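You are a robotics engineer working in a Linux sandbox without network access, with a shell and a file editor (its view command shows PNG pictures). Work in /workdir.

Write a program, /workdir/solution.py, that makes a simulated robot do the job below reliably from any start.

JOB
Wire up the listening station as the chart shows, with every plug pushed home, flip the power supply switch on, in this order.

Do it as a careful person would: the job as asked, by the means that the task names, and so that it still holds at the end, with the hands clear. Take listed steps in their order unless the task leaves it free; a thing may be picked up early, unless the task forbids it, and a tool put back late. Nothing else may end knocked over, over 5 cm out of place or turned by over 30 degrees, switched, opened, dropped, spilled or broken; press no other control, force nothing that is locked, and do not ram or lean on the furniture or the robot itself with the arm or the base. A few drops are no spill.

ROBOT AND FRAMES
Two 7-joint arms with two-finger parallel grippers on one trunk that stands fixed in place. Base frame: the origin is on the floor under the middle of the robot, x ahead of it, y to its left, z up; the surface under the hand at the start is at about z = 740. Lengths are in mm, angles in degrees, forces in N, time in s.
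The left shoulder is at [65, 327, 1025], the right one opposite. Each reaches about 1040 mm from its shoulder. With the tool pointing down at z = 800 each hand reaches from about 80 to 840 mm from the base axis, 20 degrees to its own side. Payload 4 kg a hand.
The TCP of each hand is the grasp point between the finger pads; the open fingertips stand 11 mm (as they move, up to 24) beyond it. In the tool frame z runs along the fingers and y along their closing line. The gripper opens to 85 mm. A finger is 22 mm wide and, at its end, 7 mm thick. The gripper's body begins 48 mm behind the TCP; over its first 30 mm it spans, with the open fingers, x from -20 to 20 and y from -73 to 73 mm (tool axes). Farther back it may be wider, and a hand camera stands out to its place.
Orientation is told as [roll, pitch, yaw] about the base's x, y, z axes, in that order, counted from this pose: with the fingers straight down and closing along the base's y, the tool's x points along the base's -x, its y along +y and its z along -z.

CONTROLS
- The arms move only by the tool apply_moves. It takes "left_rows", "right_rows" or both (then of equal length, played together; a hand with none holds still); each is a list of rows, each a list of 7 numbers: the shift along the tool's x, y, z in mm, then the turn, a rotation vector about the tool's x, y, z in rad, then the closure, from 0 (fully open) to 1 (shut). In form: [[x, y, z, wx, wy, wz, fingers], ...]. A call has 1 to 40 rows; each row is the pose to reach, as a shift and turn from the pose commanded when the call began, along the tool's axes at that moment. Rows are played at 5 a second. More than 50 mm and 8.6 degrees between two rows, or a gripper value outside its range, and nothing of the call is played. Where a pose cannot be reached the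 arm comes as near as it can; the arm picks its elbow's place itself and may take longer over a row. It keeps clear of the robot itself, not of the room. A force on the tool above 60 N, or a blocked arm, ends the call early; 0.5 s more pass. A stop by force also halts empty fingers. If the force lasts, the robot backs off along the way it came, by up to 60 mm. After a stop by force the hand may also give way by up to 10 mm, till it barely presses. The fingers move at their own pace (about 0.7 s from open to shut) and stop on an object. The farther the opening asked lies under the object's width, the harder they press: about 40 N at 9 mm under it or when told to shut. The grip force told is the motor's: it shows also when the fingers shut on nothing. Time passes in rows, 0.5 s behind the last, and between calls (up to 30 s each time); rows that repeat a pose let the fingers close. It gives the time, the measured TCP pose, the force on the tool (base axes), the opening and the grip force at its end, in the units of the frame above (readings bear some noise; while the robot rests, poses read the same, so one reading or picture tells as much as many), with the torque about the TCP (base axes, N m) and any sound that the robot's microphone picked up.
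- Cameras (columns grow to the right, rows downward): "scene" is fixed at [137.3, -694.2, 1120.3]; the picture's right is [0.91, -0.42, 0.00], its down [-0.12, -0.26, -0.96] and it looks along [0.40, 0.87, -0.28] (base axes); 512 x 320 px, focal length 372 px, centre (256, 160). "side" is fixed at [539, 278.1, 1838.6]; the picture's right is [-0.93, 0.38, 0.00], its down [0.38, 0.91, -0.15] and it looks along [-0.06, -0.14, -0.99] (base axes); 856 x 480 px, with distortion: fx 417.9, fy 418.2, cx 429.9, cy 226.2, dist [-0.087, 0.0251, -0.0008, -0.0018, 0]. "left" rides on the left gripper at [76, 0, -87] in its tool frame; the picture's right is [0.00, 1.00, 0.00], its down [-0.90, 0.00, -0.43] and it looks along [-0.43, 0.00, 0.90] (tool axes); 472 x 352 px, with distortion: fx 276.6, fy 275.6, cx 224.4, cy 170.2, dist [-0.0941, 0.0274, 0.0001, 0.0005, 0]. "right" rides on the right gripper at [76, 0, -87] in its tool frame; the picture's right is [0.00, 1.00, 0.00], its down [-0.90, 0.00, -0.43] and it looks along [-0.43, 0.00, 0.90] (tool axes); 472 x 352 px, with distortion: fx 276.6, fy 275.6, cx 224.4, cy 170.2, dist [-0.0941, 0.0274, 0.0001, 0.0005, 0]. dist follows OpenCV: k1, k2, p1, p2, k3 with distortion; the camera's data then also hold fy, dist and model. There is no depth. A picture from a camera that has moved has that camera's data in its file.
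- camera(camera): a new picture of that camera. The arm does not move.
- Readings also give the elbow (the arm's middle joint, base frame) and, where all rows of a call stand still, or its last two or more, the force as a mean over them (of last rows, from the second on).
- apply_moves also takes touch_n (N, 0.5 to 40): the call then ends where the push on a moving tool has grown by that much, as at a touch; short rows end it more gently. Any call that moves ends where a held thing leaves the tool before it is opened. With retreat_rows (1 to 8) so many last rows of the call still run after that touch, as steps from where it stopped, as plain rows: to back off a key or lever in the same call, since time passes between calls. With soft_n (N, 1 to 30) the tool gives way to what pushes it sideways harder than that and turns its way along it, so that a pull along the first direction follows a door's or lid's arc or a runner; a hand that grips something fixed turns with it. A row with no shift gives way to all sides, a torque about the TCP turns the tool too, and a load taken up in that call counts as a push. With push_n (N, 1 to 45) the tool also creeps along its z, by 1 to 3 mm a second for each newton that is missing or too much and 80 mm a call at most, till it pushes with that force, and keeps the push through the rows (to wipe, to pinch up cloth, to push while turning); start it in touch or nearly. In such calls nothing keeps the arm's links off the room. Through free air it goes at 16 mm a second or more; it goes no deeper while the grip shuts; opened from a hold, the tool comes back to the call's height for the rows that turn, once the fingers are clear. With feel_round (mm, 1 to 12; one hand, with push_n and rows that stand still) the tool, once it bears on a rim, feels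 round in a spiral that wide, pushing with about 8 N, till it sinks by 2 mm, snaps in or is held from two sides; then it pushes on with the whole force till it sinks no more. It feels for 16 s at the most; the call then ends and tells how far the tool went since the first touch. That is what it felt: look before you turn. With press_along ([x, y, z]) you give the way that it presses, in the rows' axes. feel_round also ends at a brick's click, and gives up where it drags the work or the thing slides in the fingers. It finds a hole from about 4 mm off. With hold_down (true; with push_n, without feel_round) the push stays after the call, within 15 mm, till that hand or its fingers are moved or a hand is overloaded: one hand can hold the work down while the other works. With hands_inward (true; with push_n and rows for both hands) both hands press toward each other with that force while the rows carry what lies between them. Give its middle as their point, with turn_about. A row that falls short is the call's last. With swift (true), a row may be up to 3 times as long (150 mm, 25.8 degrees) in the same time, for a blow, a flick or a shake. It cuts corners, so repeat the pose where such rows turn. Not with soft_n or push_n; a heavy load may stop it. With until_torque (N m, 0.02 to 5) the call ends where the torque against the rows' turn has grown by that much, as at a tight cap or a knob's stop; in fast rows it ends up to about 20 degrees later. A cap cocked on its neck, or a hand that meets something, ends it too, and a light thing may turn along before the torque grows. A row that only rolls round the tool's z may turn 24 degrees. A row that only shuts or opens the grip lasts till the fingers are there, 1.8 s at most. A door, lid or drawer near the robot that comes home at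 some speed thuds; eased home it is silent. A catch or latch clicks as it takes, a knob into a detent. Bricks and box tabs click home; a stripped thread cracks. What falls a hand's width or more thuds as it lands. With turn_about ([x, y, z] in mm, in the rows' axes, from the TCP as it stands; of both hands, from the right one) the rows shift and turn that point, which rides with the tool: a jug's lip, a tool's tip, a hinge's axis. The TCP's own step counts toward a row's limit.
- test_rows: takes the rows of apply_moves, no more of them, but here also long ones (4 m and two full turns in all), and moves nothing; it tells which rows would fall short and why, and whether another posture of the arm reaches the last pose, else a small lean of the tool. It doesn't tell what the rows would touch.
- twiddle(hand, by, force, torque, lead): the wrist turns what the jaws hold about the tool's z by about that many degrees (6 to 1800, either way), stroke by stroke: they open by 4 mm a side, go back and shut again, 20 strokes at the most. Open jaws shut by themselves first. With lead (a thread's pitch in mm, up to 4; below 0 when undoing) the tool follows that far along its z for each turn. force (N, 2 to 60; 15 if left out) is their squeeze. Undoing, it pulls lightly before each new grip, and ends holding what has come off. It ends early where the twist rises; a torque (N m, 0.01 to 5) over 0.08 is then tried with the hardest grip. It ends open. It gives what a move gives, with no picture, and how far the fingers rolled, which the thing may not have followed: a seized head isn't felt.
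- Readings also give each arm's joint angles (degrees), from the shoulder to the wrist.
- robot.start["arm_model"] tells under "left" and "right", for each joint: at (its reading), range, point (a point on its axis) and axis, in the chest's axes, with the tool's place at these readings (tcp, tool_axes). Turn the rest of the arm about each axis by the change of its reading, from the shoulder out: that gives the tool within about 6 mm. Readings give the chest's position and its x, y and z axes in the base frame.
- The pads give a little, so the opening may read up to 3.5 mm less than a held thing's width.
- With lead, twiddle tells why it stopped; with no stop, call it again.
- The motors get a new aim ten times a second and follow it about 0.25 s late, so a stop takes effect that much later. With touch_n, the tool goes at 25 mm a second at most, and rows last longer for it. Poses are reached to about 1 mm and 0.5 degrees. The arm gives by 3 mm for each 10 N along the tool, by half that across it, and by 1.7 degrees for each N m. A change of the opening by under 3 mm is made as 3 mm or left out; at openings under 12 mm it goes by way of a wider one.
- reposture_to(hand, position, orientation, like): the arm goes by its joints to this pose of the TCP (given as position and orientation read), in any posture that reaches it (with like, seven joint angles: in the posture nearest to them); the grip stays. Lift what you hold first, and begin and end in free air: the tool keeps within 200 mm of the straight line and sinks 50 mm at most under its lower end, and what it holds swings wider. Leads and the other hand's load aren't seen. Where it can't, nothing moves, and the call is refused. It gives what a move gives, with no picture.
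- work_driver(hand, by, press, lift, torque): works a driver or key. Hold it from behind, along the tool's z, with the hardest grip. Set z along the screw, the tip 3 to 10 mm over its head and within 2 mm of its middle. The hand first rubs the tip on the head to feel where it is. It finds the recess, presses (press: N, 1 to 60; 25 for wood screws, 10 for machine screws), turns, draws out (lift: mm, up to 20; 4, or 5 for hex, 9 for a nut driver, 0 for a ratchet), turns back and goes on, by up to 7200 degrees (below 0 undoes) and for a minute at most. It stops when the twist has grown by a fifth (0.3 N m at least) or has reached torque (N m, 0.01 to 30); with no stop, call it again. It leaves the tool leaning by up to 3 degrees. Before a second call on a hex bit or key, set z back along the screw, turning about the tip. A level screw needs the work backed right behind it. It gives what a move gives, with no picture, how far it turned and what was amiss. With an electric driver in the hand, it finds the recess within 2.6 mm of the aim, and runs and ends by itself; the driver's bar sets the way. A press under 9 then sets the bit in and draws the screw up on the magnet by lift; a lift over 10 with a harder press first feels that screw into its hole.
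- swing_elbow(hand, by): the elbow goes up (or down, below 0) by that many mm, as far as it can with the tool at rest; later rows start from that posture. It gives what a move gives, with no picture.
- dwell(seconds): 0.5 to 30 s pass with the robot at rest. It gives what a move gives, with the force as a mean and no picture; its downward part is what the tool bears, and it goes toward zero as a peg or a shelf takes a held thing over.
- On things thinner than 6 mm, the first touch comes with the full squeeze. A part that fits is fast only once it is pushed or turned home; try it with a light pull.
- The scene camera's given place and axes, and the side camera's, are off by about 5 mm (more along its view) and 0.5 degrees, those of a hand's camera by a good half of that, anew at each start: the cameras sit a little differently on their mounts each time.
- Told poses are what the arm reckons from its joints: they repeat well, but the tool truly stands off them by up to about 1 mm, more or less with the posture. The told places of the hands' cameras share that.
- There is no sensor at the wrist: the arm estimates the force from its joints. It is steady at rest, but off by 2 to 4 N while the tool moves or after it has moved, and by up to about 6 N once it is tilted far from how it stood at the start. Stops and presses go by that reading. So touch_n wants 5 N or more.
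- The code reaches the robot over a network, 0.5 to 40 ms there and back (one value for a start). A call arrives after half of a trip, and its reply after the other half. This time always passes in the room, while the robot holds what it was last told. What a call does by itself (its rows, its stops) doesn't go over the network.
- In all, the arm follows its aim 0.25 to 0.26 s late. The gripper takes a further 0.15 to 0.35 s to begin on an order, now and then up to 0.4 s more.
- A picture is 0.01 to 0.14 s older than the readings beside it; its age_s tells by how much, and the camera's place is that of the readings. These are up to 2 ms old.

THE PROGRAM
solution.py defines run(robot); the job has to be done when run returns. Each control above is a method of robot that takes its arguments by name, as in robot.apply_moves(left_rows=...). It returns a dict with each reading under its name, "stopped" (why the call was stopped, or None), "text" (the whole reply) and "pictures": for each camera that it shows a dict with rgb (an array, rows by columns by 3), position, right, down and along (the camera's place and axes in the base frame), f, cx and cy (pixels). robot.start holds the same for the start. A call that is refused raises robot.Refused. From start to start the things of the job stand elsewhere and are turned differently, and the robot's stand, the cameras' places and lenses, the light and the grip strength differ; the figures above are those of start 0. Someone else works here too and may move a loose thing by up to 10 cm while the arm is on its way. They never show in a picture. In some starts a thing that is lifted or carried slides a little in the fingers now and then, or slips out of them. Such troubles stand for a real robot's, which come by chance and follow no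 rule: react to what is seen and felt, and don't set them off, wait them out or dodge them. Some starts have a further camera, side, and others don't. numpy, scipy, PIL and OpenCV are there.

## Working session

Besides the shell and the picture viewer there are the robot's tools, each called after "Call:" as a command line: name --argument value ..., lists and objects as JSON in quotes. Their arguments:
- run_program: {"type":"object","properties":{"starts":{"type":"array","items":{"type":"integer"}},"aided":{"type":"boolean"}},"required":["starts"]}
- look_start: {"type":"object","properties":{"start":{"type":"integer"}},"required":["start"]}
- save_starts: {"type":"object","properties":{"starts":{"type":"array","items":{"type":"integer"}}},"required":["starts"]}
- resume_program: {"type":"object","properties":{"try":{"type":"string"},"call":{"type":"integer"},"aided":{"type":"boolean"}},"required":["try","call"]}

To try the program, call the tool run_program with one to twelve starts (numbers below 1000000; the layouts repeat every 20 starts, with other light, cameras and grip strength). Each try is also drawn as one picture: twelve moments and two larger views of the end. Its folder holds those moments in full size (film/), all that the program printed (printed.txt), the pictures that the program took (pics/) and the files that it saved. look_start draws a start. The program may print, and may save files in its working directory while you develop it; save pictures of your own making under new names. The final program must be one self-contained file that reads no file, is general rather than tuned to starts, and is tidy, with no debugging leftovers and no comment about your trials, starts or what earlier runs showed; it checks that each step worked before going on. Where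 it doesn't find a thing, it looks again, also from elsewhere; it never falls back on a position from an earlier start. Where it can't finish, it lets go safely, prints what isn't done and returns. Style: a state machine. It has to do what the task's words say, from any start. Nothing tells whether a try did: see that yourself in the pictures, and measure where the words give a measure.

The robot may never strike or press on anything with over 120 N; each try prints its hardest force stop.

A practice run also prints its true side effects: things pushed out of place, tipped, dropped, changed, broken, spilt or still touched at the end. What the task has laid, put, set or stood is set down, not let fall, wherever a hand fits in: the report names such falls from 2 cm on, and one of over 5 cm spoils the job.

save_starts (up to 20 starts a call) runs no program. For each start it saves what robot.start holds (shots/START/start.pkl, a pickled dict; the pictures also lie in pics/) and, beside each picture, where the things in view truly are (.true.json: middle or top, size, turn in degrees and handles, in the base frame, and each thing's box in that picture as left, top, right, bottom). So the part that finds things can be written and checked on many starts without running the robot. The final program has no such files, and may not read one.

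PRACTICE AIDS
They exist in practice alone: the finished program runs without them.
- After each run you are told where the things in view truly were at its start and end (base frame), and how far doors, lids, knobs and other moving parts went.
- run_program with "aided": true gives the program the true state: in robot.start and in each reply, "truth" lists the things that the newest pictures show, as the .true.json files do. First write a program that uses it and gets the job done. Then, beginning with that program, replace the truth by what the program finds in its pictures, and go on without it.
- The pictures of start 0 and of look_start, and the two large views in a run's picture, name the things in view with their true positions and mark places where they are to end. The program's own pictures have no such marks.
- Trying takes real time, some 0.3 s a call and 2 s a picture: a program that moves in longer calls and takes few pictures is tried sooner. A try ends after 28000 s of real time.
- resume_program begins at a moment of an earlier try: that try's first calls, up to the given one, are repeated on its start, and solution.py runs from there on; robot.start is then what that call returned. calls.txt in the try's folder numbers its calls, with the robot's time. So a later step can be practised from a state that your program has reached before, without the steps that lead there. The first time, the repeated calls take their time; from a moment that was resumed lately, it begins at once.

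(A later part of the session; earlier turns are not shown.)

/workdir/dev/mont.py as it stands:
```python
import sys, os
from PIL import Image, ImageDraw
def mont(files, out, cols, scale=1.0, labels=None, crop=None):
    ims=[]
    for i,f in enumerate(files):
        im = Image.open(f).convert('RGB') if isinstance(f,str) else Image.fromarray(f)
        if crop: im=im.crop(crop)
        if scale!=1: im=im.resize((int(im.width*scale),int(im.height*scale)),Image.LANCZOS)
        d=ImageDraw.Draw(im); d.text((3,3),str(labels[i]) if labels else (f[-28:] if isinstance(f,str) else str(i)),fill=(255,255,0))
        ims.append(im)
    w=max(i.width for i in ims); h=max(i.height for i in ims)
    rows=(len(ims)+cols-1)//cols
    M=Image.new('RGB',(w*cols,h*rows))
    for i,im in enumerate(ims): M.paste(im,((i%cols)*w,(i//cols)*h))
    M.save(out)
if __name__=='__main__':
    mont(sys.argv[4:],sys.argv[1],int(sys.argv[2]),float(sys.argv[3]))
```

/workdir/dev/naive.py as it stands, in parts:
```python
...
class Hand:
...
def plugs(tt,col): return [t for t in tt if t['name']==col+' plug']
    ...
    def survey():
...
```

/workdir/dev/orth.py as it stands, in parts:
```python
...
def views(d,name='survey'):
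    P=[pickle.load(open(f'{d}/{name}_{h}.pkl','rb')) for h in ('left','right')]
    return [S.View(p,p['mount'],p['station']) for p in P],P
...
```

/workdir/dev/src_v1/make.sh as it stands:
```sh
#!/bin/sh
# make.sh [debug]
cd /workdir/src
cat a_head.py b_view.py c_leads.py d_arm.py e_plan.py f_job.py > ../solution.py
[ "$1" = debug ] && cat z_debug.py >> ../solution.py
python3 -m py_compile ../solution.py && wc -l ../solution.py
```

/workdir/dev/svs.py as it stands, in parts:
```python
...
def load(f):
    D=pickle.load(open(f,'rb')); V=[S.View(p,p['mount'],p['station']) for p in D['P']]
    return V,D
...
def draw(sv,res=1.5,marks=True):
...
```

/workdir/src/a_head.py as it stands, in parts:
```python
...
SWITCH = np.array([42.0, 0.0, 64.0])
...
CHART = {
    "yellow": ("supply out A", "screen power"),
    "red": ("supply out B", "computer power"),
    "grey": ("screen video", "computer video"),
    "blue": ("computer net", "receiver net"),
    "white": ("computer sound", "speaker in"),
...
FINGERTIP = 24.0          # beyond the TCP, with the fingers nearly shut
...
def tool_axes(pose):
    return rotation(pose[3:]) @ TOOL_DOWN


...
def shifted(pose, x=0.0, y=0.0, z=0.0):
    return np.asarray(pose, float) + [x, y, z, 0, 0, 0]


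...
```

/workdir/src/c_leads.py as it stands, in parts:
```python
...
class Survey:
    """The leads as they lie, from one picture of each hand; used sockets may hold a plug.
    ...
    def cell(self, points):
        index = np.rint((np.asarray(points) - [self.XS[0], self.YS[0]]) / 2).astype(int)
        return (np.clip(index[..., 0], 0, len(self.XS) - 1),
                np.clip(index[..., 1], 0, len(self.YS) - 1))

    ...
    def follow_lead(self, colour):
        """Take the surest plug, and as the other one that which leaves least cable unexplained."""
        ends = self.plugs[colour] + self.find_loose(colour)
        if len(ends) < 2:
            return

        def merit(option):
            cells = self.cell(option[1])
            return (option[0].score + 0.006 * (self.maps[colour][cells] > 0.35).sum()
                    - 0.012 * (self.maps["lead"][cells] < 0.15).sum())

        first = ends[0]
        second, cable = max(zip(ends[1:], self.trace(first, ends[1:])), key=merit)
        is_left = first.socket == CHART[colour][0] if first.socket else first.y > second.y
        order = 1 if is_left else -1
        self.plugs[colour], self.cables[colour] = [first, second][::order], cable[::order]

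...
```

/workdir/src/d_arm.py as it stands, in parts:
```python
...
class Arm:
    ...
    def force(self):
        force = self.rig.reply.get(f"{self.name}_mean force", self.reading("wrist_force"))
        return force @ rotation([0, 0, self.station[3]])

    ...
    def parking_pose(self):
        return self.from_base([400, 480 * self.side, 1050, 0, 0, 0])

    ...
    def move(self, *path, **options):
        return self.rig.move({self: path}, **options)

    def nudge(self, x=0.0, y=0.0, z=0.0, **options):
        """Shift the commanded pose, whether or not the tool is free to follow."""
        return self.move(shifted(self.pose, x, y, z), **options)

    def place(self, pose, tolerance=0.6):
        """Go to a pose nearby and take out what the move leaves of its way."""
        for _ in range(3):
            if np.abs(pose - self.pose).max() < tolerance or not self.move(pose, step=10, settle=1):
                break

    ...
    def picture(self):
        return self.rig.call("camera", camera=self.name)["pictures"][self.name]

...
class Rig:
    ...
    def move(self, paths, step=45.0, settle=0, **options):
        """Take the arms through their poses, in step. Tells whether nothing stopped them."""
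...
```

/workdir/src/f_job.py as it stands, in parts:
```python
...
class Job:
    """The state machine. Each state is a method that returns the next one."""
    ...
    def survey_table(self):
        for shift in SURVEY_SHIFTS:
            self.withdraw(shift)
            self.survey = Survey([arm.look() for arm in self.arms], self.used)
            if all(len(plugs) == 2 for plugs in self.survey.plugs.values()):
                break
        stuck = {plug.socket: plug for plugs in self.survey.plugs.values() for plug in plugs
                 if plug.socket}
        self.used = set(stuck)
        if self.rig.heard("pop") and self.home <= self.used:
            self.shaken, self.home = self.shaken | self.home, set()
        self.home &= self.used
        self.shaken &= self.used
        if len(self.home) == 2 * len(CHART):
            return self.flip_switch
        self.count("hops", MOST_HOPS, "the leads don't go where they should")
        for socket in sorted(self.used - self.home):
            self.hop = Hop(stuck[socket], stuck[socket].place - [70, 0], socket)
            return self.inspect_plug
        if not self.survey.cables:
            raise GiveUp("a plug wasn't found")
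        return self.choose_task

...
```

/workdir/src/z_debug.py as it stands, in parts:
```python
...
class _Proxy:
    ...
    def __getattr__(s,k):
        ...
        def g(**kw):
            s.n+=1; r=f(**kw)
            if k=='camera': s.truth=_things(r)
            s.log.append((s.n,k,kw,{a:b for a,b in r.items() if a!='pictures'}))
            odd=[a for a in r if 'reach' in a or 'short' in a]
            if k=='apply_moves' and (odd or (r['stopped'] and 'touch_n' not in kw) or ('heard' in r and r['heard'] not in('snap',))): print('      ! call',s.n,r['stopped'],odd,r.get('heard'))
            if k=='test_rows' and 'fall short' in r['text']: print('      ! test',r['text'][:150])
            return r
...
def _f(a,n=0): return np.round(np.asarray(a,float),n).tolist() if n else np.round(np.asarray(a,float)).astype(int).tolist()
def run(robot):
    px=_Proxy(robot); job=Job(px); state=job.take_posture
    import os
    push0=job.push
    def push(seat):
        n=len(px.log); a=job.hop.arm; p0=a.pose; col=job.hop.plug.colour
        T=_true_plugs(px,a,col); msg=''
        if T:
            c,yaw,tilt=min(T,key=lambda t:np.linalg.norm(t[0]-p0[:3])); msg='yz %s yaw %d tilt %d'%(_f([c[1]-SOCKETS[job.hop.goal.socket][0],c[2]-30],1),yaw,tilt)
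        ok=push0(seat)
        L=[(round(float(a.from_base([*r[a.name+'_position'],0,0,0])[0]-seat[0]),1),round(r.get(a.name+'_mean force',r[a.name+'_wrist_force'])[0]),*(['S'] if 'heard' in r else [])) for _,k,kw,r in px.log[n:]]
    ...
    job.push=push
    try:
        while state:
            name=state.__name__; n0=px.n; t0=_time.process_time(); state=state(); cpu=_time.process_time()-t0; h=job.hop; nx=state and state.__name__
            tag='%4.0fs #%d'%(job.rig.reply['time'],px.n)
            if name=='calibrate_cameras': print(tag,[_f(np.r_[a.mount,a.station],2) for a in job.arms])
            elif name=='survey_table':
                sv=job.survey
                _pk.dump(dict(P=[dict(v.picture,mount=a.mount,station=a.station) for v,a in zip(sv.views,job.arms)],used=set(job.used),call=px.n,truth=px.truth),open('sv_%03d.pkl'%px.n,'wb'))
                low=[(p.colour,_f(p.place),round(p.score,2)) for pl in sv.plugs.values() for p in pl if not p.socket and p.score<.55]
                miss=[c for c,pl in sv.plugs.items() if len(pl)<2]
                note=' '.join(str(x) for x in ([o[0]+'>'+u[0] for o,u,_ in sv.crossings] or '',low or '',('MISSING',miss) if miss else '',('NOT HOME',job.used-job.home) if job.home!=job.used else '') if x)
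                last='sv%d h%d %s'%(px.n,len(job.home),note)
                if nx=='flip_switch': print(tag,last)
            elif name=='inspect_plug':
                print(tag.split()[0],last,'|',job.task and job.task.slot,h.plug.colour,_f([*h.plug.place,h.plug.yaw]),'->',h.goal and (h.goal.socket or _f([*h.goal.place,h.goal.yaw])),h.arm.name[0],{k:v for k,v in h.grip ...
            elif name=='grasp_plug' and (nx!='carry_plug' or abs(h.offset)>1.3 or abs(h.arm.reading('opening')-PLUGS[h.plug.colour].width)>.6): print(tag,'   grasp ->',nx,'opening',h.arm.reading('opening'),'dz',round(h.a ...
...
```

```bash
cd /workdir; python3 - <<'EOF'
s=open('src/c_leads.py').read()
s=s.replace('''            cells = self.cell(option[1])
            return (option[0].score + 0.006 * (self.maps[colour][cells] > 0.35).sum()
                    - 0.012 * (self.maps["lead"][cells] < 0.15).sum())
''','''            plug, cells = option[0], self.cell(option[1])
            explained = (self.maps[colour][cells] > 0.35).sum()
            return plug.score + (10 if plug.score > 0.55 else min(0.003 * explained, 0.5))
''').replace('''"""Take the surest plug, and as the other one that which leaves least cable unexplained."""''','''"""Settle on a lead's two plugs. Of doubtful ones, take that farthest along the cable."""''')
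open('src/c_leads.py','w').write(s)
s=open('src/f_job.py').read()
s=s.replace('''            if all(len(plugs) == 2 for plugs in self.survey.plugs.values()):
                break
        stuck = {plug.socket: plug for plugs in self.survey.plugs.values() for plug in plugs
                 if plug.socket}
''','''            plugs = list(itertools.chain(*self.survey.plugs.values()))
            stuck = {plug.socket: plug for plug in plugs if plug.socket}
            if len(plugs) == 2 * len(CHART) and self.home <= set(stuck):
                break
''')
open('src/f_job.py','w').write(s)
EOF
cd src; ./make.sh debug; cd ..; cat > dev/t4.py <<'EOF'
from svs import *
import orth
ims=[];L=[1,4,5,6,7,10,12,14,17,8]
for d in orth.DIRS:
    if int(d.split('start')[1]) in L:
        V,P=orth.views(d); sv=S.Survey(V,set()); ims.append(draw(sv)); print(d[-7:],[round(p.score,2) for pl in sv.plugs.values() for p in pl])
mont(ims,'dev/m.png',2,1,labels=sorted(L))
EOF
python3 dev/t4.py
```

```text
1324 ../solution.py
_start1 [0.72, 0.69, 0.69, 0.73, 0.73, 0.67, 0.74, 0.72, 0.75, 0.72]
_start4 [0.67, 0.64, 0.7, 0.71, 0.73, 0.73, 0.73, 0.7, 0.56, 0.74]
_start5 [0.74, 0.71, 0.73, 0.75, 0.75, 0.74, 0.75, 0.72, 0.76, 0.72]
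_start6 [0.68, 0.63, 0.69, 0.74, 0.75, 0.66, 0.73, 0.71, 0.76, 0.72]
_start7 [0.76, 0.75, 0.68, 0.69, 0.74, 0.75, 0.75, 0.73, 0.72, 0.79]
_start8 [0.63, 0.63, 0.68, 0.7, 0.76, 0.73, 0.72, 0.7, 0.72, 0.72]
start10 [0.74, 0.71, 0.71, 0.74, 0.75, 0.76, 0.74, 0.71, 0.72, 0.76]
start12 [0.74, 0.72, 0.65, 0.66, 0.68, 0.52, 0.67, 0.68, 0.71, 0.72]
start14 [0.74, 0.73, 0.63, 0.71, 0.77, 0.53, 0.71, 0.68, 0.77, 0.68]
start17 [0.74, 0.73, 0.74, 0.77, 0.73, 0.76, 0.75, 0.73, 0.72, 0.76]
```

View /workdir/dev/m.png

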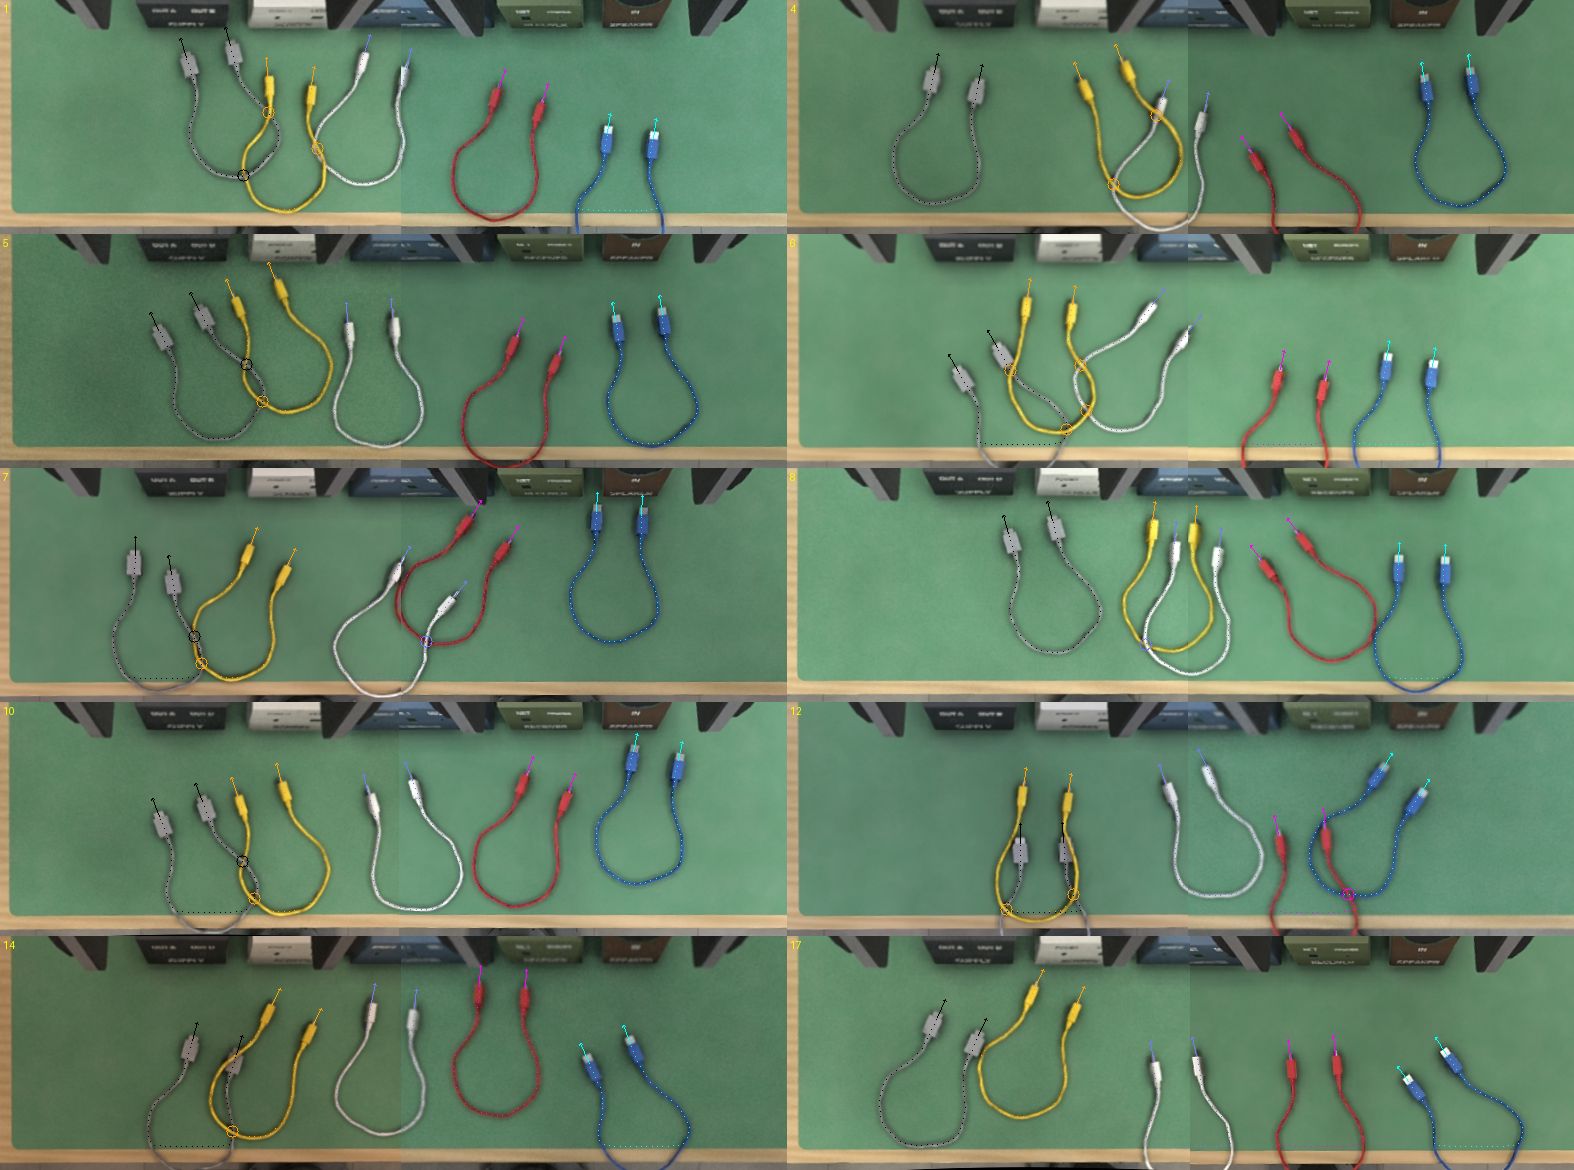

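Call:
run_program --starts '[5,15,12]' --aided true

```text
start 5: the program ran to its end; ended at 644 s after 518 calls; force stops 0; side effects: none; picture: runs/012_start5/film.png
truly, at the start (base frame, mm): yellow lead middle [420.0, 135.0, 744.0]; yellow plug middle [508.0, 209.0, 746.0], turned -67.0 degrees; yellow plug middle [535.0, 146.0, 746.0], turned -68.0 degrees; red lead middle [336.0, -192.0, 742.0]; red plug middle [451.0, -205.0, 746.0], turned -113.0 degrees; red plug middle [424.0, -267.0, 746.0], turned -113.0 degrees; grey lead middle [378.0, 240.0, 743.0]; grey plug middle [461.0, 320.0, 745.0], turned -63.0 degrees; grey plug middle [491.0, 259.0, 746.0], turned -63.0 degrees; blue lead middle [368.0, -412.0, 743.0]; blue plug middle [473.0, -360.0, 746.0], turned -81.0 degrees; blue plug middle [484.0, -428.0, 746.0], turned -81.0 degrees; white lead middle [365.0, -2.0, 742.0]; white plug middle [473.0, 44.0, 745.0], turned -84.0 degrees; white plug middle [480.0, -24.0, 745.0], turned -84.0 degrees; power supply switch middle [622.0, 285.0, 804.0], turned to -12.0 degrees (shut -12.0, open 12.0)
truly, at the end (base frame, mm): yellow lead middle [456.0, 234.0, 754.0]; yellow plug middle [566.0, 311.0, 770.0], turned -90.0 degrees; yellow plug middle [565.0, 156.0, 771.0], turned -90.0 degrees; red lead middle [466.0, 139.0, 754.0]; red plug middle [565.0, 259.0, 770.0], turned -90.0 degrees; red plug middle [565.0, 16.0, 770.0], turned -91.0 degrees; grey lead middle [457.0, 35.0, 752.0]; grey plug middle [565.0, 100.0, 770.0], turned -90.0 degrees; grey plug middle [565.0, -26.0, 770.0], turned -90.0 degrees; blue lead middle [457.0, -147.0, 752.0]; blue plug middle [567.0, -70.0, 770.0], turned -90.0 degrees; blue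 plug middle [568.0, -230.0, 770.0], turned -90.0 degrees; white lead middle [463.0, -268.0, 753.0]; white plug middle [567.0, -152.0, 770.0], turned -90.0 degrees; white plug middle [568.0, -380.0, 770.0], turned -90.0 degrees; power supply switch middle [622.0, 285.0, 804.0], turned to -11.9 degrees (shut -12.0, open 12.0)
truly, parts that move: power supply switch turns from -12 (shut) to 12 (open) degrees: -12 at the start, -12 to -11.8 on the way, -11.9 at the end
 at the shoulder); short by 70.0 mm and 15.0 degrees; anoth
      ! test right hand would fall short: row 1, 2, 3, 4, 5, 6, 7, 8 (row 1: joint 6, 7 at its end (1 is at the shoulder); short by 74.0 mm and 25.0 degrees; anoth
      ! test right hand would fall short: row 1, 2, 3, 4, 5, 6, 7, 8 (row 1: joint 6, 7 at its end (1 is at the shoulder); short by 60.0 mm and 4.0 degrees; anothe
      ! test right hand would fall short: row 1, 2, 3, 5, 6, 7, 8 (row 1: joint 6, 7 at its end (1 is at the shoulder); short by 58.0 mm and 5.0 degrees; another p
      ! test right hand would fall short: row 1, 2, 3, 4, 5 (row 1: joint 6, 7 at its end (1 is at the shoulder); short by 70.0 mm and 15.0 degrees; another postur
      ! test right hand would fall short: row 1, 2, 3, 4, 5 (row 1: joint 6, 7 at its end (1 is at the shoulder); short by 74.0 mm and 25.0 degrees; another postur
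388s sv285 h2  | None red [-69, -510, -50] -> [-108, -290, 0] r  survey_table
395s sv316 h2  | None red [-67, -513, -50] -> [-108, -291, 0] l  
412s sv329 h2  | None red [-97, -227, 32] -> supply out B l  
      push True dy -0.2 yz [-0.6, 0.5] yaw 0 tilt 90 [(0.2, -13, 'S')]
435s sv347 h3  | None red [-103, -276, -57] -> computer power l  
      push True dy -0.5 yz [-0.0, -0.5] yaw 0 tilt 90 [(1.3, -10, 'S')]
461s sv368 h4  | None blue [-67, -575, 9] -> computer net r  
      push True dy 0.8 yz [0.3, 0.0] yaw 0 tilt 90 [(0.8, -22, 'S')]
486s sv387 h5  | None blue [-69, -643, -57] -> receiver net r  
      push True dy 0.2 yz [-0.2, 0.0] yaw -1 tilt 91 [(0.4, -18, 'S')]
508s sv405 h6  | None white [-69, -783, -1] -> [-100, -558, 0] r  
526s sv418 h6  | None white [-68, -848, -47] -> speaker in r  
      push True dy 0.2 yz [-0.1, 0.0] yaw 0 tilt 90 [(-0.1, -18, 'S')]
550s sv440 h7  | None white [-97, -560, 33] -> computer sound r  
      push True dy 0.0 yz [-0.4, -1.0] yaw 0 tilt 92 [(-0.5, -17, 'S')]
572s sv458 h8  | None yellow [-67, 144, 7] -> [-76, -85, 0] l  
590s sv471 h8  | None yellow [-68, 206, 34] -> supply out A l  
      push True dy -0.5 yz [-0.0, 0.5] yaw 0 tilt 90 [(0.8, -13, 'S')]
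612s sv489 h9  | None yellow [-75, -85, -26] -> screen power l  
      push True dy 0.0 yz [-0.3, 1.5] yaw 0 tilt 86 [(0.1, -22, 'S')]
 634s #511 sv511 h10 
      ! call 516 stopped in row 1 (left hand): the force on the tool changed by as much as was asked; the commanded pose now lies on the row's line, as far along as the tool got [] click
 644s #518 flip_switch -> None
Wired up and switched on.

start 15: the program ran to its end; ended at 559 s after 486 calls; force stops 0; side effects: none; picture: runs/012_start15/film.png
truly, at the start (base frame, mm): yellow lead middle [301.0, 73.0, 742.0]; yellow plug middle [388.0, 144.0, 746.0], turned -66.0 degrees; yellow plug middle [416.0, 89.0, 746.0], turned -67.0 degrees; red lead middle [272.0, -198.0, 742.0]; red plug middle [387.0, -209.0, 746.0], turned -113.0 degrees; red plug middle [360.0, -272.0, 746.0], turned -113.0 degrees; grey lead middle [298.0, 252.0, 742.0]; grey plug middle [393.0, 316.0, 745.0], turned -73.0 degrees; grey plug middle [413.0, 251.0, 745.0], turned -73.0 degrees; blue lead middle [260.0, -469.0, 743.0]; blue plug middle [341.0, -385.0, 746.0], turned -61.0 degrees; blue plug middle [374.0, -445.0, 746.0], turned -61.0 degrees; white lead middle [259.0, -59.0, 742.0]; white plug middle [371.0, -20.0, 745.0], turned -82.0 degrees; white plug middle [373.0, -87.0, 745.0], turned -90.0 degrees; power supply switch middle [522.0, 235.0, 804.0], turned to -12.0 degrees (shut -12.0, open 12.0)
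truly, at the end (base frame, mm): yellow lead middle [357.0, 187.0, 752.0]; yellow plug middle [466.0, 261.0, 770.0], turned -90.0 degrees; yellow plug middle [466.0, 106.0, 770.0], turned -90.0 degrees; red lead middle [366.0, 88.0, 754.0]; red plug middle [464.0, 209.0, 770.0], turned -90.0 degrees; red plug middle [466.0, -34.0, 770.0], turned -90.0 degrees; grey lead middle [356.0, -15.0, 753.0]; grey plug middle [465.0, 50.0, 770.0], turned -90.0 degrees; grey plug middle [465.0, -76.0, 770.0], turned -90.0 degrees; blue lead middle [357.0, -197.0, 753.0]; blue plug middle [467.0, -120.0, 770.0], turned -90.0 degrees; blue plug middle [467.0, -280.0, 770.0], turned -90.0 degrees; white lead middle [364.0, -314.0, 752.0]; white plug middle [468.0, -202.0, 770.0], turned -90.0 degrees; white plug middle [468.0, -430.0, 770.0], turned -90.0 degrees; power supply switch middle [524.0, 235.0, 804.0], turned to 12.0 degrees (shut -12.0, open 12.0)
truly, parts that move: power supply switch turns from -12 (shut) to 12 (open) degrees: -12 at the start, -12 to 12 on the way, 12 at the end
int 6, 7 at its end (1 is at the shoulder); short by 82.0 mm and 5.0 degrees; another posture of 
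      ! test left hand would fall short: row 1, 2, 3, 4 (row 1: joint 6, 7 at its end (1 is at the shoulder); short by 79.0 mm and 6.0 degrees; another posture of 
      ! test left hand would fall short: row 1, 2, 3, 4 (row 1: joint 6, 7 at its end (1 is at the shoulder); short by 92.0 mm and 18.0 degrees; another posture of
      ! test left hand would fall short: row 1, 2, 3, 4 (row 1: joint 6, 7 at its end (1 is at the shoulder); short by 82.0 mm and 5.0 degrees; another posture of 
      ! test left hand would fall short: row 1, 2, 3, 4 (row 1: joint 6, 7 at its end (1 is at the shoulder); short by 79.0 mm and 6.0 degrees; another posture of 
282s sv232 h3  | None red [-100, -209, 27] -> supply out B l  survey_table
289s sv263 h3  | None red [-99, -208, 27] -> supply out B r  
      push True dy 0.8 yz [0.1, 0.1] yaw 1 tilt 90 [(-1.4, -12, 'S')]
314s sv282 h4  | None grey [-68, 154, 7] -> [-76, -80, 0] l  
331s sv295 h4  | None grey [-70, 213, 52] -> [-108, 3, 25] l  
      ! test left hand would fall short: row 5, 6, 7, 8 (row 5: the arm would meet the robot's body; short by 78.0 mm and 7.0 degrees; another posture of the arm r
346s sv308 h4  | None grey [-78, -77, -21] -> [-140, -293, 0] l {'tilt': 0} 
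364s sv322 h4  | None grey [-108, -7, 51] -> [-68, -186, 0] l {'tilt': 0, 'gap': 5.0, 'along': -2} 
381s sv335 h4  | None grey [-138, -289, -31] -> computer video r  
      push True dy 0.5 yz [0.9, 0.1] yaw 0 tilt 90 [(-0.7, -14, 'S')]
404s sv355 h5  | None grey [-68, -184, 0] -> screen video l  
      push True dy -0.2 yz [-0.6, 1.1] yaw 0 tilt 90 [(-1.0, -18, 'S')]
423s sv373 h6  | None white [-67, -623, -15] -> computer sound r  
      push True dy -0.2 yz [0.2, 1.1] yaw 0 tilt 90 [(1.0, -20, 'S')]
445s sv392 h7  | None white [-67, -692, -45] -> speaker in r  
      push True dy 0.2 yz [0.5, 0.1] yaw 0 tilt 90 [(-0.3, -22, 'S')]
468s sv411 h8  | None blue [-67, -813, -2] -> [-92, -587, 0] r {'tilt': 0} 
486s sv424 h8  | None blue [-69, -878, -51] -> [-156, -668, 0] r {'tilt': 0} 
504s sv437 h8  | None blue [-89, -588, 29] -> computer net r  
      push True dy 0.5 yz [-0.1, 1.1] yaw 0 tilt 86 [(1.0, -20, 'S')]
528s sv458 h9  | None blue [-150, -662, -81] -> receiver net r  
      push True dy 0.0 yz [0.3, 0.1] yaw -1 tilt 90 [(0.7, -10, 'S')]
 548s #476 sv476 h10 
      ! call 484 None [] click
 559s #486 flip_switch -> None
Wired up and switched on.

start 12: the program ran to its end; ended at 460 s after 356 calls; force stops 0; side effects: none; picture: runs/012_start12/film.png
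truly, at the start (base frame, mm): yellow lead middle [461.0, 292.0, 747.0]; yellow plug middle [578.0, 314.0, 746.0], turned -98.0 degrees; yellow plug middle [568.0, 246.0, 746.0], turned -98.0 degrees; red lead middle [401.0, -125.0, 741.0]; red plug middle [506.0, -77.0, 746.0], turned -82.0 degrees; red plug middle [515.0, -144.0, 746.0], turned -85.0 degrees; grey lead middle [384.0, 280.0, 740.0]; grey plug middle [493.0, 316.0, 745.0], turned -89.0 degrees; grey plug middle [495.0, 248.0, 745.0], turned -89.0 degrees; blue lead middle [494.0, -185.0, 743.0]; blue plug middle [606.0, -220.0, 746.0], turned -124.0 degrees; blue plug middle [568.0, -276.0, 746.0], turned -125.0 degrees; white lead middle [493.0, 21.0, 742.0]; white plug middle [585.0, 93.0, 745.0], turned -69.0 degrees; white plug middle [610.0, 30.0, 745.0], turned -69.0 degrees; power supply switch middle [722.0, 385.0, 804.0], turned to -12.0 degrees (shut -12.0, open 12.0)
truly, at the end (base frame, mm): yellow lead middle [555.0, 326.0, 757.0]; yellow plug middle [665.0, 411.0, 770.0], turned -90.0 degrees; yellow plug middle [666.0, 256.0, 770.0], turned -90.0 degrees; red lead middle [567.0, 238.0, 755.0]; red plug middle [666.0, 359.0, 770.0], turned -90.0 degrees; red plug middle [665.0, 116.0, 770.0], turned -90.0 degrees; grey lead middle [556.0, 132.0, 752.0]; grey plug middle [665.0, 200.0, 770.0], turned -90.0 degrees; grey plug middle [665.0, 74.0, 770.0], turned -90.0 degrees; blue lead middle [557.0, -47.0, 752.0]; blue plug middle [667.0, 30.0, 770.0], turned -90.0 degrees; blue plug middle [667.0, -130.0, 770.0], turned -90.0 degrees; white lead middle [563.0, -165.0, 753.0]; white plug middle [668.0, -52.0, 770.0], turned -90.0 degrees; white plug middle [668.0, -280.0, 770.0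], turned -90.0 degrees; power supply switch middle [724.0, 385.0, 804.0], turned to 12.0 degrees (shut -12.0, open 12.0)
truly, parts that move: power supply switch turns from -12 (shut) to 12 (open) degrees: -12 at the start, -12 to 12 on the way, 12 at the end
 0.13, -0.02, 679.8, 384.38, 739.58, -0.02]]
46s sv26 h0 ['y>g', 'y>g', 'r>b'] [('grey', [-186, -136], 0.52)] | 80 yellow [-102, -71, -7] -> [-68, 116, 0] l  
64s sv39 h0 ['y>g', 'r>b'] | 80 yellow [-110, -138, -47] -> [-68, 44, 0] l  
83s sv52 h0 ['r>b'] | -810 white [-72, -355, 22] -> [-156, -592, 0] r  
101s sv65 h0 ['w>r', 'w>r', 'r>b', 'w>b'] | -810 white [-96, -296, 50] -> [-68, -528, 0] r  
119s sv78 h0 ['w>r', 'w>r', 'r>b', 'w>b'] | -810 white [-155, -593, -35] -> [-100, -827, 0] r  
137s sv91 h0 ['r>b', 'w>b', 'w>b'] | -810 white [-70, -541, 46] -> [-68, -774, 0] r  
155s sv104 h0 ['r>b'] | None grey [-185, -138, 2] -> computer video l  
      push True dy -0.5 yz [1.0, 0.9] yaw 0 tilt 90 [(0.1, -14, 'S')]
180s sv125 h1 ['r>b'] | None grey [-180, -73, 66] -> screen video l  
      push True dy 0.2 yz [0.5, 0.9] yaw 0 tilt 90 [(1.4, -22, 'S')]
207s sv146 h2 ['r>b'] | None red [-180, -495, -8] -> [-100, -228, 0] l {'tilt': 0, 'gap': 5.0, 'along': -2} 
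226s sv159 h2 ['r>b'] | None red [-169, -524, -60] -> [-116, -286, 0] l {'tilt': 0, 'gap': 5.0, 'along': -2} 
245s sv172 h2  | None red [-102, -230, 24] -> supply out B l  
      push True dy -0.2 yz [-0.8, 0.9] yaw 0 tilt 88 [(-0.1, -13, 'S')]
270s sv193 h3  | None red [-111, -273, -58] -> computer power l  
      push True dy -1.0 yz [-0.2, 0.9] yaw 0 tilt 89 [(-0.8, -15, 'S')]
291s sv211 h4  | None blue [-76, -603, -35] -> computer net r  
      push True dy 0.8 yz [-0.4, 0.4] yaw 0 tilt 90 [(0.3, -12, 'S')]
317s sv233 h5  | None blue [-112, -656, -69] -> receiver net r  
      push True dy -0.2 yz [0.0, 0.4] yaw -1 tilt 90 [(-0.0, -17, 'S')]
340s sv252 h6  | None white [-67, -774, -18] -> [-100, -556, 0] r  
356s sv265 h6  | None white [-98, -821, -31] -> speaker in r  
      push True dy 0.5 yz [0.2, -0.6] yaw 0 tilt 92 [(1.0, -15, 'S')]
379s sv285 h7  | None white [-98, -556, 27] -> computer sound r  
      push True dy -0.2 yz [0.9, 1.4] yaw 0 tilt 90 [(0.1, -15, 'S')]
405s sv308 h8  | None yellow [-68, 45, 7] -> screen power l  
      push True dy -0.5 yz [-0.5, 0.9] yaw 0 tilt 90 [(-0.1, -14, 'S')]
430s sv329 h9  | None yellow [-67, 113, 34] -> supply out A l  
      push True dy -0.8 yz [-0.2, -0.1] yaw 0 tilt 90 [(0.1, -13, 'S')]
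 451s #350 sv350 h10 
      ! call 354 stopped in row 1 (left hand): the force on the tool changed by as much as was asked; the commanded pose now lies on the row's line, as far along as the tool got [] click
 460s #356 flip_switch -> None
Wired up and switched on.
```

```bash
cd /workdir; cat > dev/t5.py <<'EOF'
import pickle,sys,numpy as np
for d,n0 in (('012_start5',512),('012_start15',477),('012_start12',351),('011_start0',715)):
    L=pickle.load(open(f'runs/{d}/log.pkl','rb')); print(d)
    for n,k,kw,r in L:
        if n>=n0 and k=='apply_moves':
            t=r.get('truth') or []; t=t if isinstance(t,list) else t['things']
            print(' ',n,np.round(r['left_position'],1).tolist(),np.round(r['left_orientation']).tolist(),np.round(r.get('left_mean force',r['left_wrist_force']),1).tolist(),r['left_opening'],r.get('heard',''),'stop' if r['stopped'] else '')
EOF
python3 dev/t5.py; ls runs/012_start5/pics | tail -4; grep -v '! test' runs/012_start5/printed.txt | head -40 | cut -c1-170
```

```text
012_start5
  512 [657.3, 286.3, 919.3] [0.0, 0.0, -0.0] [2.0, -1.1, -1.2] 0.0  
  514 [634.9, 284.9, 841.4] [-0.0, -15.0, 0.0] [0.4, 0.9, -0.3] 0.0  
  515 [635.7, 286.0, 841.1] [0.0, -15.0, -0.0] [0.8, 0.3, 1.1] 0.0  
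  516 [635.1, 284.9, 835.6] [0.0, -15.0, -0.0] [1.3, 0.2, -0.5] 0.0 click stop
  517 [634.6, 286.3, 905.7] [0.0, -15.0, 0.0] [2.5, -0.4, -1.5] 0.0  
  518 [473.4, 230.5, 1039.4] [-0.0, 10.0, 0.0] [2.0, -1.5, -0.8] 85.2  
012_start15
  477 [557.3, 236.7, 918.8] [0.0, -0.0, 0.0] [-0.8, -0.6, -0.9] 0.0  
  479 [534.2, 235.3, 841.1] [-0.0, -15.0, 0.0] [-0.2, -0.8, 0.1] 0.0  
  480 [534.4, 235.3, 835.7] [-0.0, -15.0, -0.0] [-1.8, -1.1, 1.4] 0.0  stop
  481 [534.4, 235.3, 835.7] [-0.0, -15.0, 0.0] [-2.2, -1.0, 5.1] 0.0  
  482 [534.5, 235.3, 835.6] [-0.0, -15.0, 0.0] [-3.3, -0.9, 9.1] 0.0  
  483 [535.6, 235.2, 834.5] [-0.0, -15.0, 0.0] [0.1, -1.1, 7.4] 0.0  
  484 [535.5, 235.0, 832.6] [-0.0, -15.0, 0.0] [-0.8, -1.9, 10.2] 0.0 click 
  485 [534.2, 235.3, 897.6] [-0.0, -15.0, 0.0] [-0.8, -0.6, -0.6] 0.0  
  486 [371.7, 180.0, 1038.9] [0.0, 10.0, 0.0] [-0.5, -1.0, -0.6] 85.1  
012_start12
  351 [756.8, 386.1, 918.5] [-0.0, 0.0, 0.0] [1.9, 0.6, -0.6] 0.0  
  353 [734.1, 384.0, 841.1] [0.0, -15.0, 0.0] [1.9, 0.7, 0.8] 0.0  
  354 [734.3, 384.3, 835.2] [0.0, -15.0, 0.0] [2.5, 0.8, 0.1] 0.0 click stop
  355 [733.9, 384.4, 905.1] [0.0, -15.0, 0.0] [0.9, 0.9, -0.5] 0.0  
  356 [571.4, 330.5, 1038.9] [-0.0, 10.0, -0.0] [1.8, 0.3, -0.2] 85.3  
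011_start0
  715 [706.8, 436.1, 920.0] [0.0, -0.0, 0.0] [-0.4, 2.2, -1.3] 0.0  
  717 [685.1, 434.7, 840.6] [-0.0, -15.0, 0.0] [1.7, 0.8, 0.4] 0.0  
  718 [684.6, 435.5, 842.0] [-0.0, -15.0, 0.0] [0.7, 0.2, 0.1] 0.0  
  719 [684.6, 435.3, 840.7] [0.0, -15.0, 0.0] [0.9, -0.4, -0.5] 0.0  
  720 [684.9, 435.4, 835.8] [0.0, -15.0, 0.0] [0.8, 1.1, 0.4] 0.0  stop
  721 [685.0, 435.4, 835.7] [0.0, -15.0, -0.0] [-0.5, 1.5, 2.5] 0.0  
  722 [685.0, 435.3, 835.7] [0.0, -15.0, -0.0] [-1.6, 1.7, 5.4] 0.0  
  723 [685.1, 435.3, 835.6] [0.0, -15.0, -0.0] [-2.5, 1.5, 8.4] 0.0  
  724 [686.5, 435.5, 832.3] [0.0, -15.0, -0.0] [-0.1, 0.6, 8.1] 0.0 click 
  725 [684.6, 436.1, 897.9] [0.0, -15.0, -0.0] [1.0, 1.3, -1.1] 0.0  
  726 [521.7, 374.5, 1038.7] [-0.0, 10.0, 0.0] [-0.2, 1.8, -0.5] 85.3  
558_right.json
558_right.png
560_left.json
560_left.png
  25s #5 locate_station -> calibrate_cameras
  40s #23 [[-1.43, -1.25, -0.01, 0.03, -0.37, 0.05, 580.66, 285.82, 739.46, -0.02], [0.68, -1.27, 2.3, 0.18, -0.05, 0.15, 580.73, 284.65, 740.0, -0.02]]
46s sv26 h0 ['g>y', 'y>g'] | None grey [-88, -27, 27] -> [-116, -130, 0] l  
63s sv39 h0 ['y>g'] | 180 yellow [-71, -77, 23] -> [-100, 160, 0] l  
80s sv52 h0 ['y>g', 'y>g'] | 180 yellow [-47, -137, -29] -> [-100, 96, 0] l  
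98s sv65 h0 ['y>g', 'y>g'] | 180 yellow [-99, 158, 38] -> [-68, 216, 0] l  
116s sv78 h0  | 180 yellow [-96, 97, 28] -> [-68, 144, 0] l  
132s sv91 h0  | -50 grey [-119, 34, 27] -> [-68, -14, 0] l  
149s sv104 h0  | -500 red [-129, -489, -23] -> [-68, -464, 0] r  
166s sv117 h0  | -480 red [-156, -552, -24] -> [-68, -516, 0] r  
182s sv130 h0  | -610 blue [-108, -646, 9] -> [-68, -574, 0] r  
198s sv143 h0  | -610 blue [-97, -712, 3] -> [-68, -646, 0] r  
215s sv156 h0  | -820 white [-102, -309, 7] -> [-100, -550, 0] r  
234s sv169 h0 ['w>r', 'w>r'] | -820 white [-106, -247, 57] -> [-148, -485, 0] r  
251s sv182 h0 ['w>r', 'w>r'] | -820 white [-101, -551, -26] -> [-100, -783, 0] r  
269s sv195 h0 ['w>r'] | -820 white [-142, -496, 55] -> [-100, -718, 0] r  
286s sv208 h0 ['w>b', 'w>b'] | -820 white [-98, -780, -22] -> [-68, -856, 0] r  
303s sv221 h0  | -820 white [-99, -718, 3] -> [-68, -784, 0] r  
320s sv234 h0  | None grey [-111, -97, 6] -> computer video l  
      push True dy -0.8 yz [0.2, 0.5] yaw 0 tilt 90 [(-0.3, -12, 'S')]
344s sv253 h1  | None grey [-69, -24, 57] -> screen video l  
      push True dy 0.0 yz [-0.3, 0.5] yaw 0 tilt 90 [(-0.9, -14, 'S')]
366s sv272 h2  | None red [-68, -463, -2] -> [-100, -224, 0] r  
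      ! call 286 None ['right hand out of reach, approached as far as the arm can'] None
388s sv285 h2  | None red [-69, -510, -50] -> [-108, -290, 0] r  survey_table
395s sv316 h2  | None red [-67, -513, -50] -> [-108, -291, 0] l  
412s sv329 h2  | None red [-97, -227, 32] -> supply out B l  
      push True dy -0.2 yz [-0.6, 0.5] yaw 0 tilt 90 [(0.2, -13, 'S')]
435s sv347 h3  | None red [-103, -276, -57] -> computer power l  
      push True dy -0.5 yz [-0.0, -0.5] yaw 0 tilt 90 [(1.3, -10, 'S')]
461s sv368 h4  | None blue [-67, -575, 9] -> computer net r  
      push True dy 0.8 yz [0.3, 0.0] yaw 0 tilt 90 [(0.8, -22, 'S')]
486s sv387 h5  | None blue [-69, -643, -57] -> receiver net r  
      push True dy 0.2 yz [-0.2, 0.0] yaw -1 tilt 91 [(0.4, -18, 'S')]
508s sv405 h6  | None white [-69, -783, -1] -> [-100, -558, 0] r  
526s sv418 h6  | None white [-68, -848, -47] -> speaker in r  
      push True dy 0.2 yz [-0.1, 0.0] yaw 0 tilt 90 [(-0.1, -18, 'S')]
550s sv440 h7  | None white [-97, -560, 33] -> computer sound r  
      push True dy 0.0 yz [-0.4, -1.0] yaw 0 tilt 92 [(-0.5, -17, 'S')]
572s sv458 h8  | None yellow [-67, 144, 7] -> [-76, -85, 0] l  
```

```bash
cd /workdir; ls runs/012_start5/film runs/012_start15/film | tr '\n' ' '; python3 - <<'EOF'
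import sys,glob; sys.path.insert(0,'/workdir/dev')
from mont import mont
F=[]
for d in ('012_start5','012_start15'):
    F+=sorted(glob.glob(f'/workdir/runs/{d}/film/*'))[-2:]
print(F)
mont(F,'/workdir/dev/m.png',2,.8)
EOF
```

```text
runs/012_start15/film: 00_0s.png 01_41s.png 02_69s.png 03_92s.png 04_117s.png 05_148s.png 06_198s.png 07_245s.png 08_306s.png 09_381s.png 10_470s.png 11_559s.png  runs/012_start5/film: 00_0s.png 01_37s.png 02_63s.png 03_100s.png 04_126s.png 05_158s.png 06_198s.png 07_251s.png 08_311s.png 09_431s.png 10_534s.png 11_644s.png ['/workdir/runs/012_start5/film/10_534s.png', '/workdir/runs/012_start5/film/11_644s.png', '/workdir/runs/012_start15/film/10_470s.png', '/workdir/runs/012_start15/film/11_559s.png']
```

View /workdir/dev/m.png

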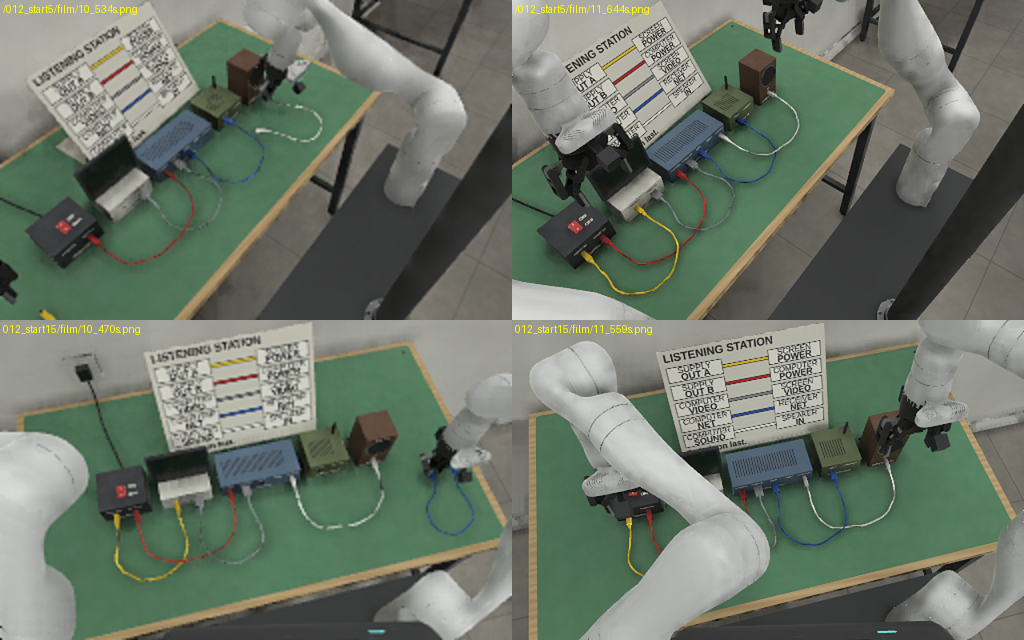

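```bash
cd /workdir; cat > src/make.sh <<'EOF'
#!/bin/sh
# make.sh [debug [sv.pkl [extra.py]]]
cd /workdir/src
cat a_head.py b_view.py c_leads.py d_arm.py e_plan.py f_job.py > ../solution.py
if [ "$1" = debug ]; then
  echo "_RESUME=None" >> ../solution.py
  [ -n "$2" ] && python3 -c "
import pickle,sys
D=pickle.load(open('/workdir/'+sys.argv[1],'rb'))
print('_RESUME=',repr(dict(fits=[(p['mount'].tolist(),p['station'].tolist()) for p in D['P']],used=D['used'],home=D.get('home',D['used']),n=D['call']-2)))" "$2" >> ../solution.py
  cat z_debug.py >> ../solution.py
  [ -n "$3" ] && cat "/workdir/$3" >> ../solution.py
fi
python3 -m py_compile ../solution.py && wc -l ../solution.py
EOF
python3 - <<'EOF'
s=open('/workdir/src/z_debug.py').read()
s=s.replace('''def run(robot):
    px=_Proxy(robot); job=Job(px); state=job.take_posture
''','''def _make(robot):
    px=_Proxy(robot); job=Job(px); state=job.take_posture
    if _RESUME:
        for a,(m,st) in zip(job.arms,_RESUME['fits']): a.mount=np.array(m); a.station=np.array(st)
        job.used=set(_RESUME['used']); job.home=set(_RESUME['home']); px.n=_RESUME['n']; state=job.survey_table
    return px,job,state
def run(robot):
    px,job,state=_make(robot)
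''').replace("used=set(job.used),","used=set(job.used),home=set(job.home),")
s=s.replace("print('      ! test',r['text'][:150])","s.short=getattr(s,'short',0)+1; s.short%26==1 and print('      ! test',r['text'][:130])")
open('/workdir/src/z_debug.py','w').write(s)
EOF
cat > dev/x_switch.py <<'EOF'
def run(robot):
    px,job,_=_make(robot); arm,idle=job.arms; rig=job.rig
    arm.opening_asked=0
    def looks(tag):
        for i,p in enumerate([(SWITCH[0]+35,0,180,0,0,0),(SWITCH[0]-20,0,125,0,-25,0),(SWITCH[0]+25,0,115,0,-15,0)]):
            rig.move({arm:[p],idle:[idle.parking_pose()]},settle=1); pic=arm.picture()
            _pk.dump(dict(pic,mount=arm.mount,station=arm.station),open(f'sw_{tag}{i}.pkl','wb'))
        print(tag,[t for t in px.truth if 'switch' in t['name']])
    looks('off')
    pose=np.array([SWITCH[0]+8,0,SWITCH[2]+9,0,-15,0]); pose=shifted(pose,*(tool_axes(pose)@[-11,0,-FINGERTIP]))
    arm.move(shifted(pose,z=30),pose,step=25); arm.place(pose)
    for rep in range(2):
        print('start',_f(arm.pose,1),_f(arm.force,1))
        for i in range(16):
            arm.nudge(z=-1.5,settle=1); print(i,_f(arm.pose[:3],1),_f(arm.force,1),rig.reply.get('heard',''))
            if arm.force[2]>40: break
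        arm.nudge(z=15); print('up',rig.reply.get('heard','')); arm.place(pose)
    arm.nudge(z=40)
    looks('on')
EOF
src/make.sh debug runs/012_start5/sv_511.pkl dev/x_switch.py
```

```text
1351 ../solution.py
```

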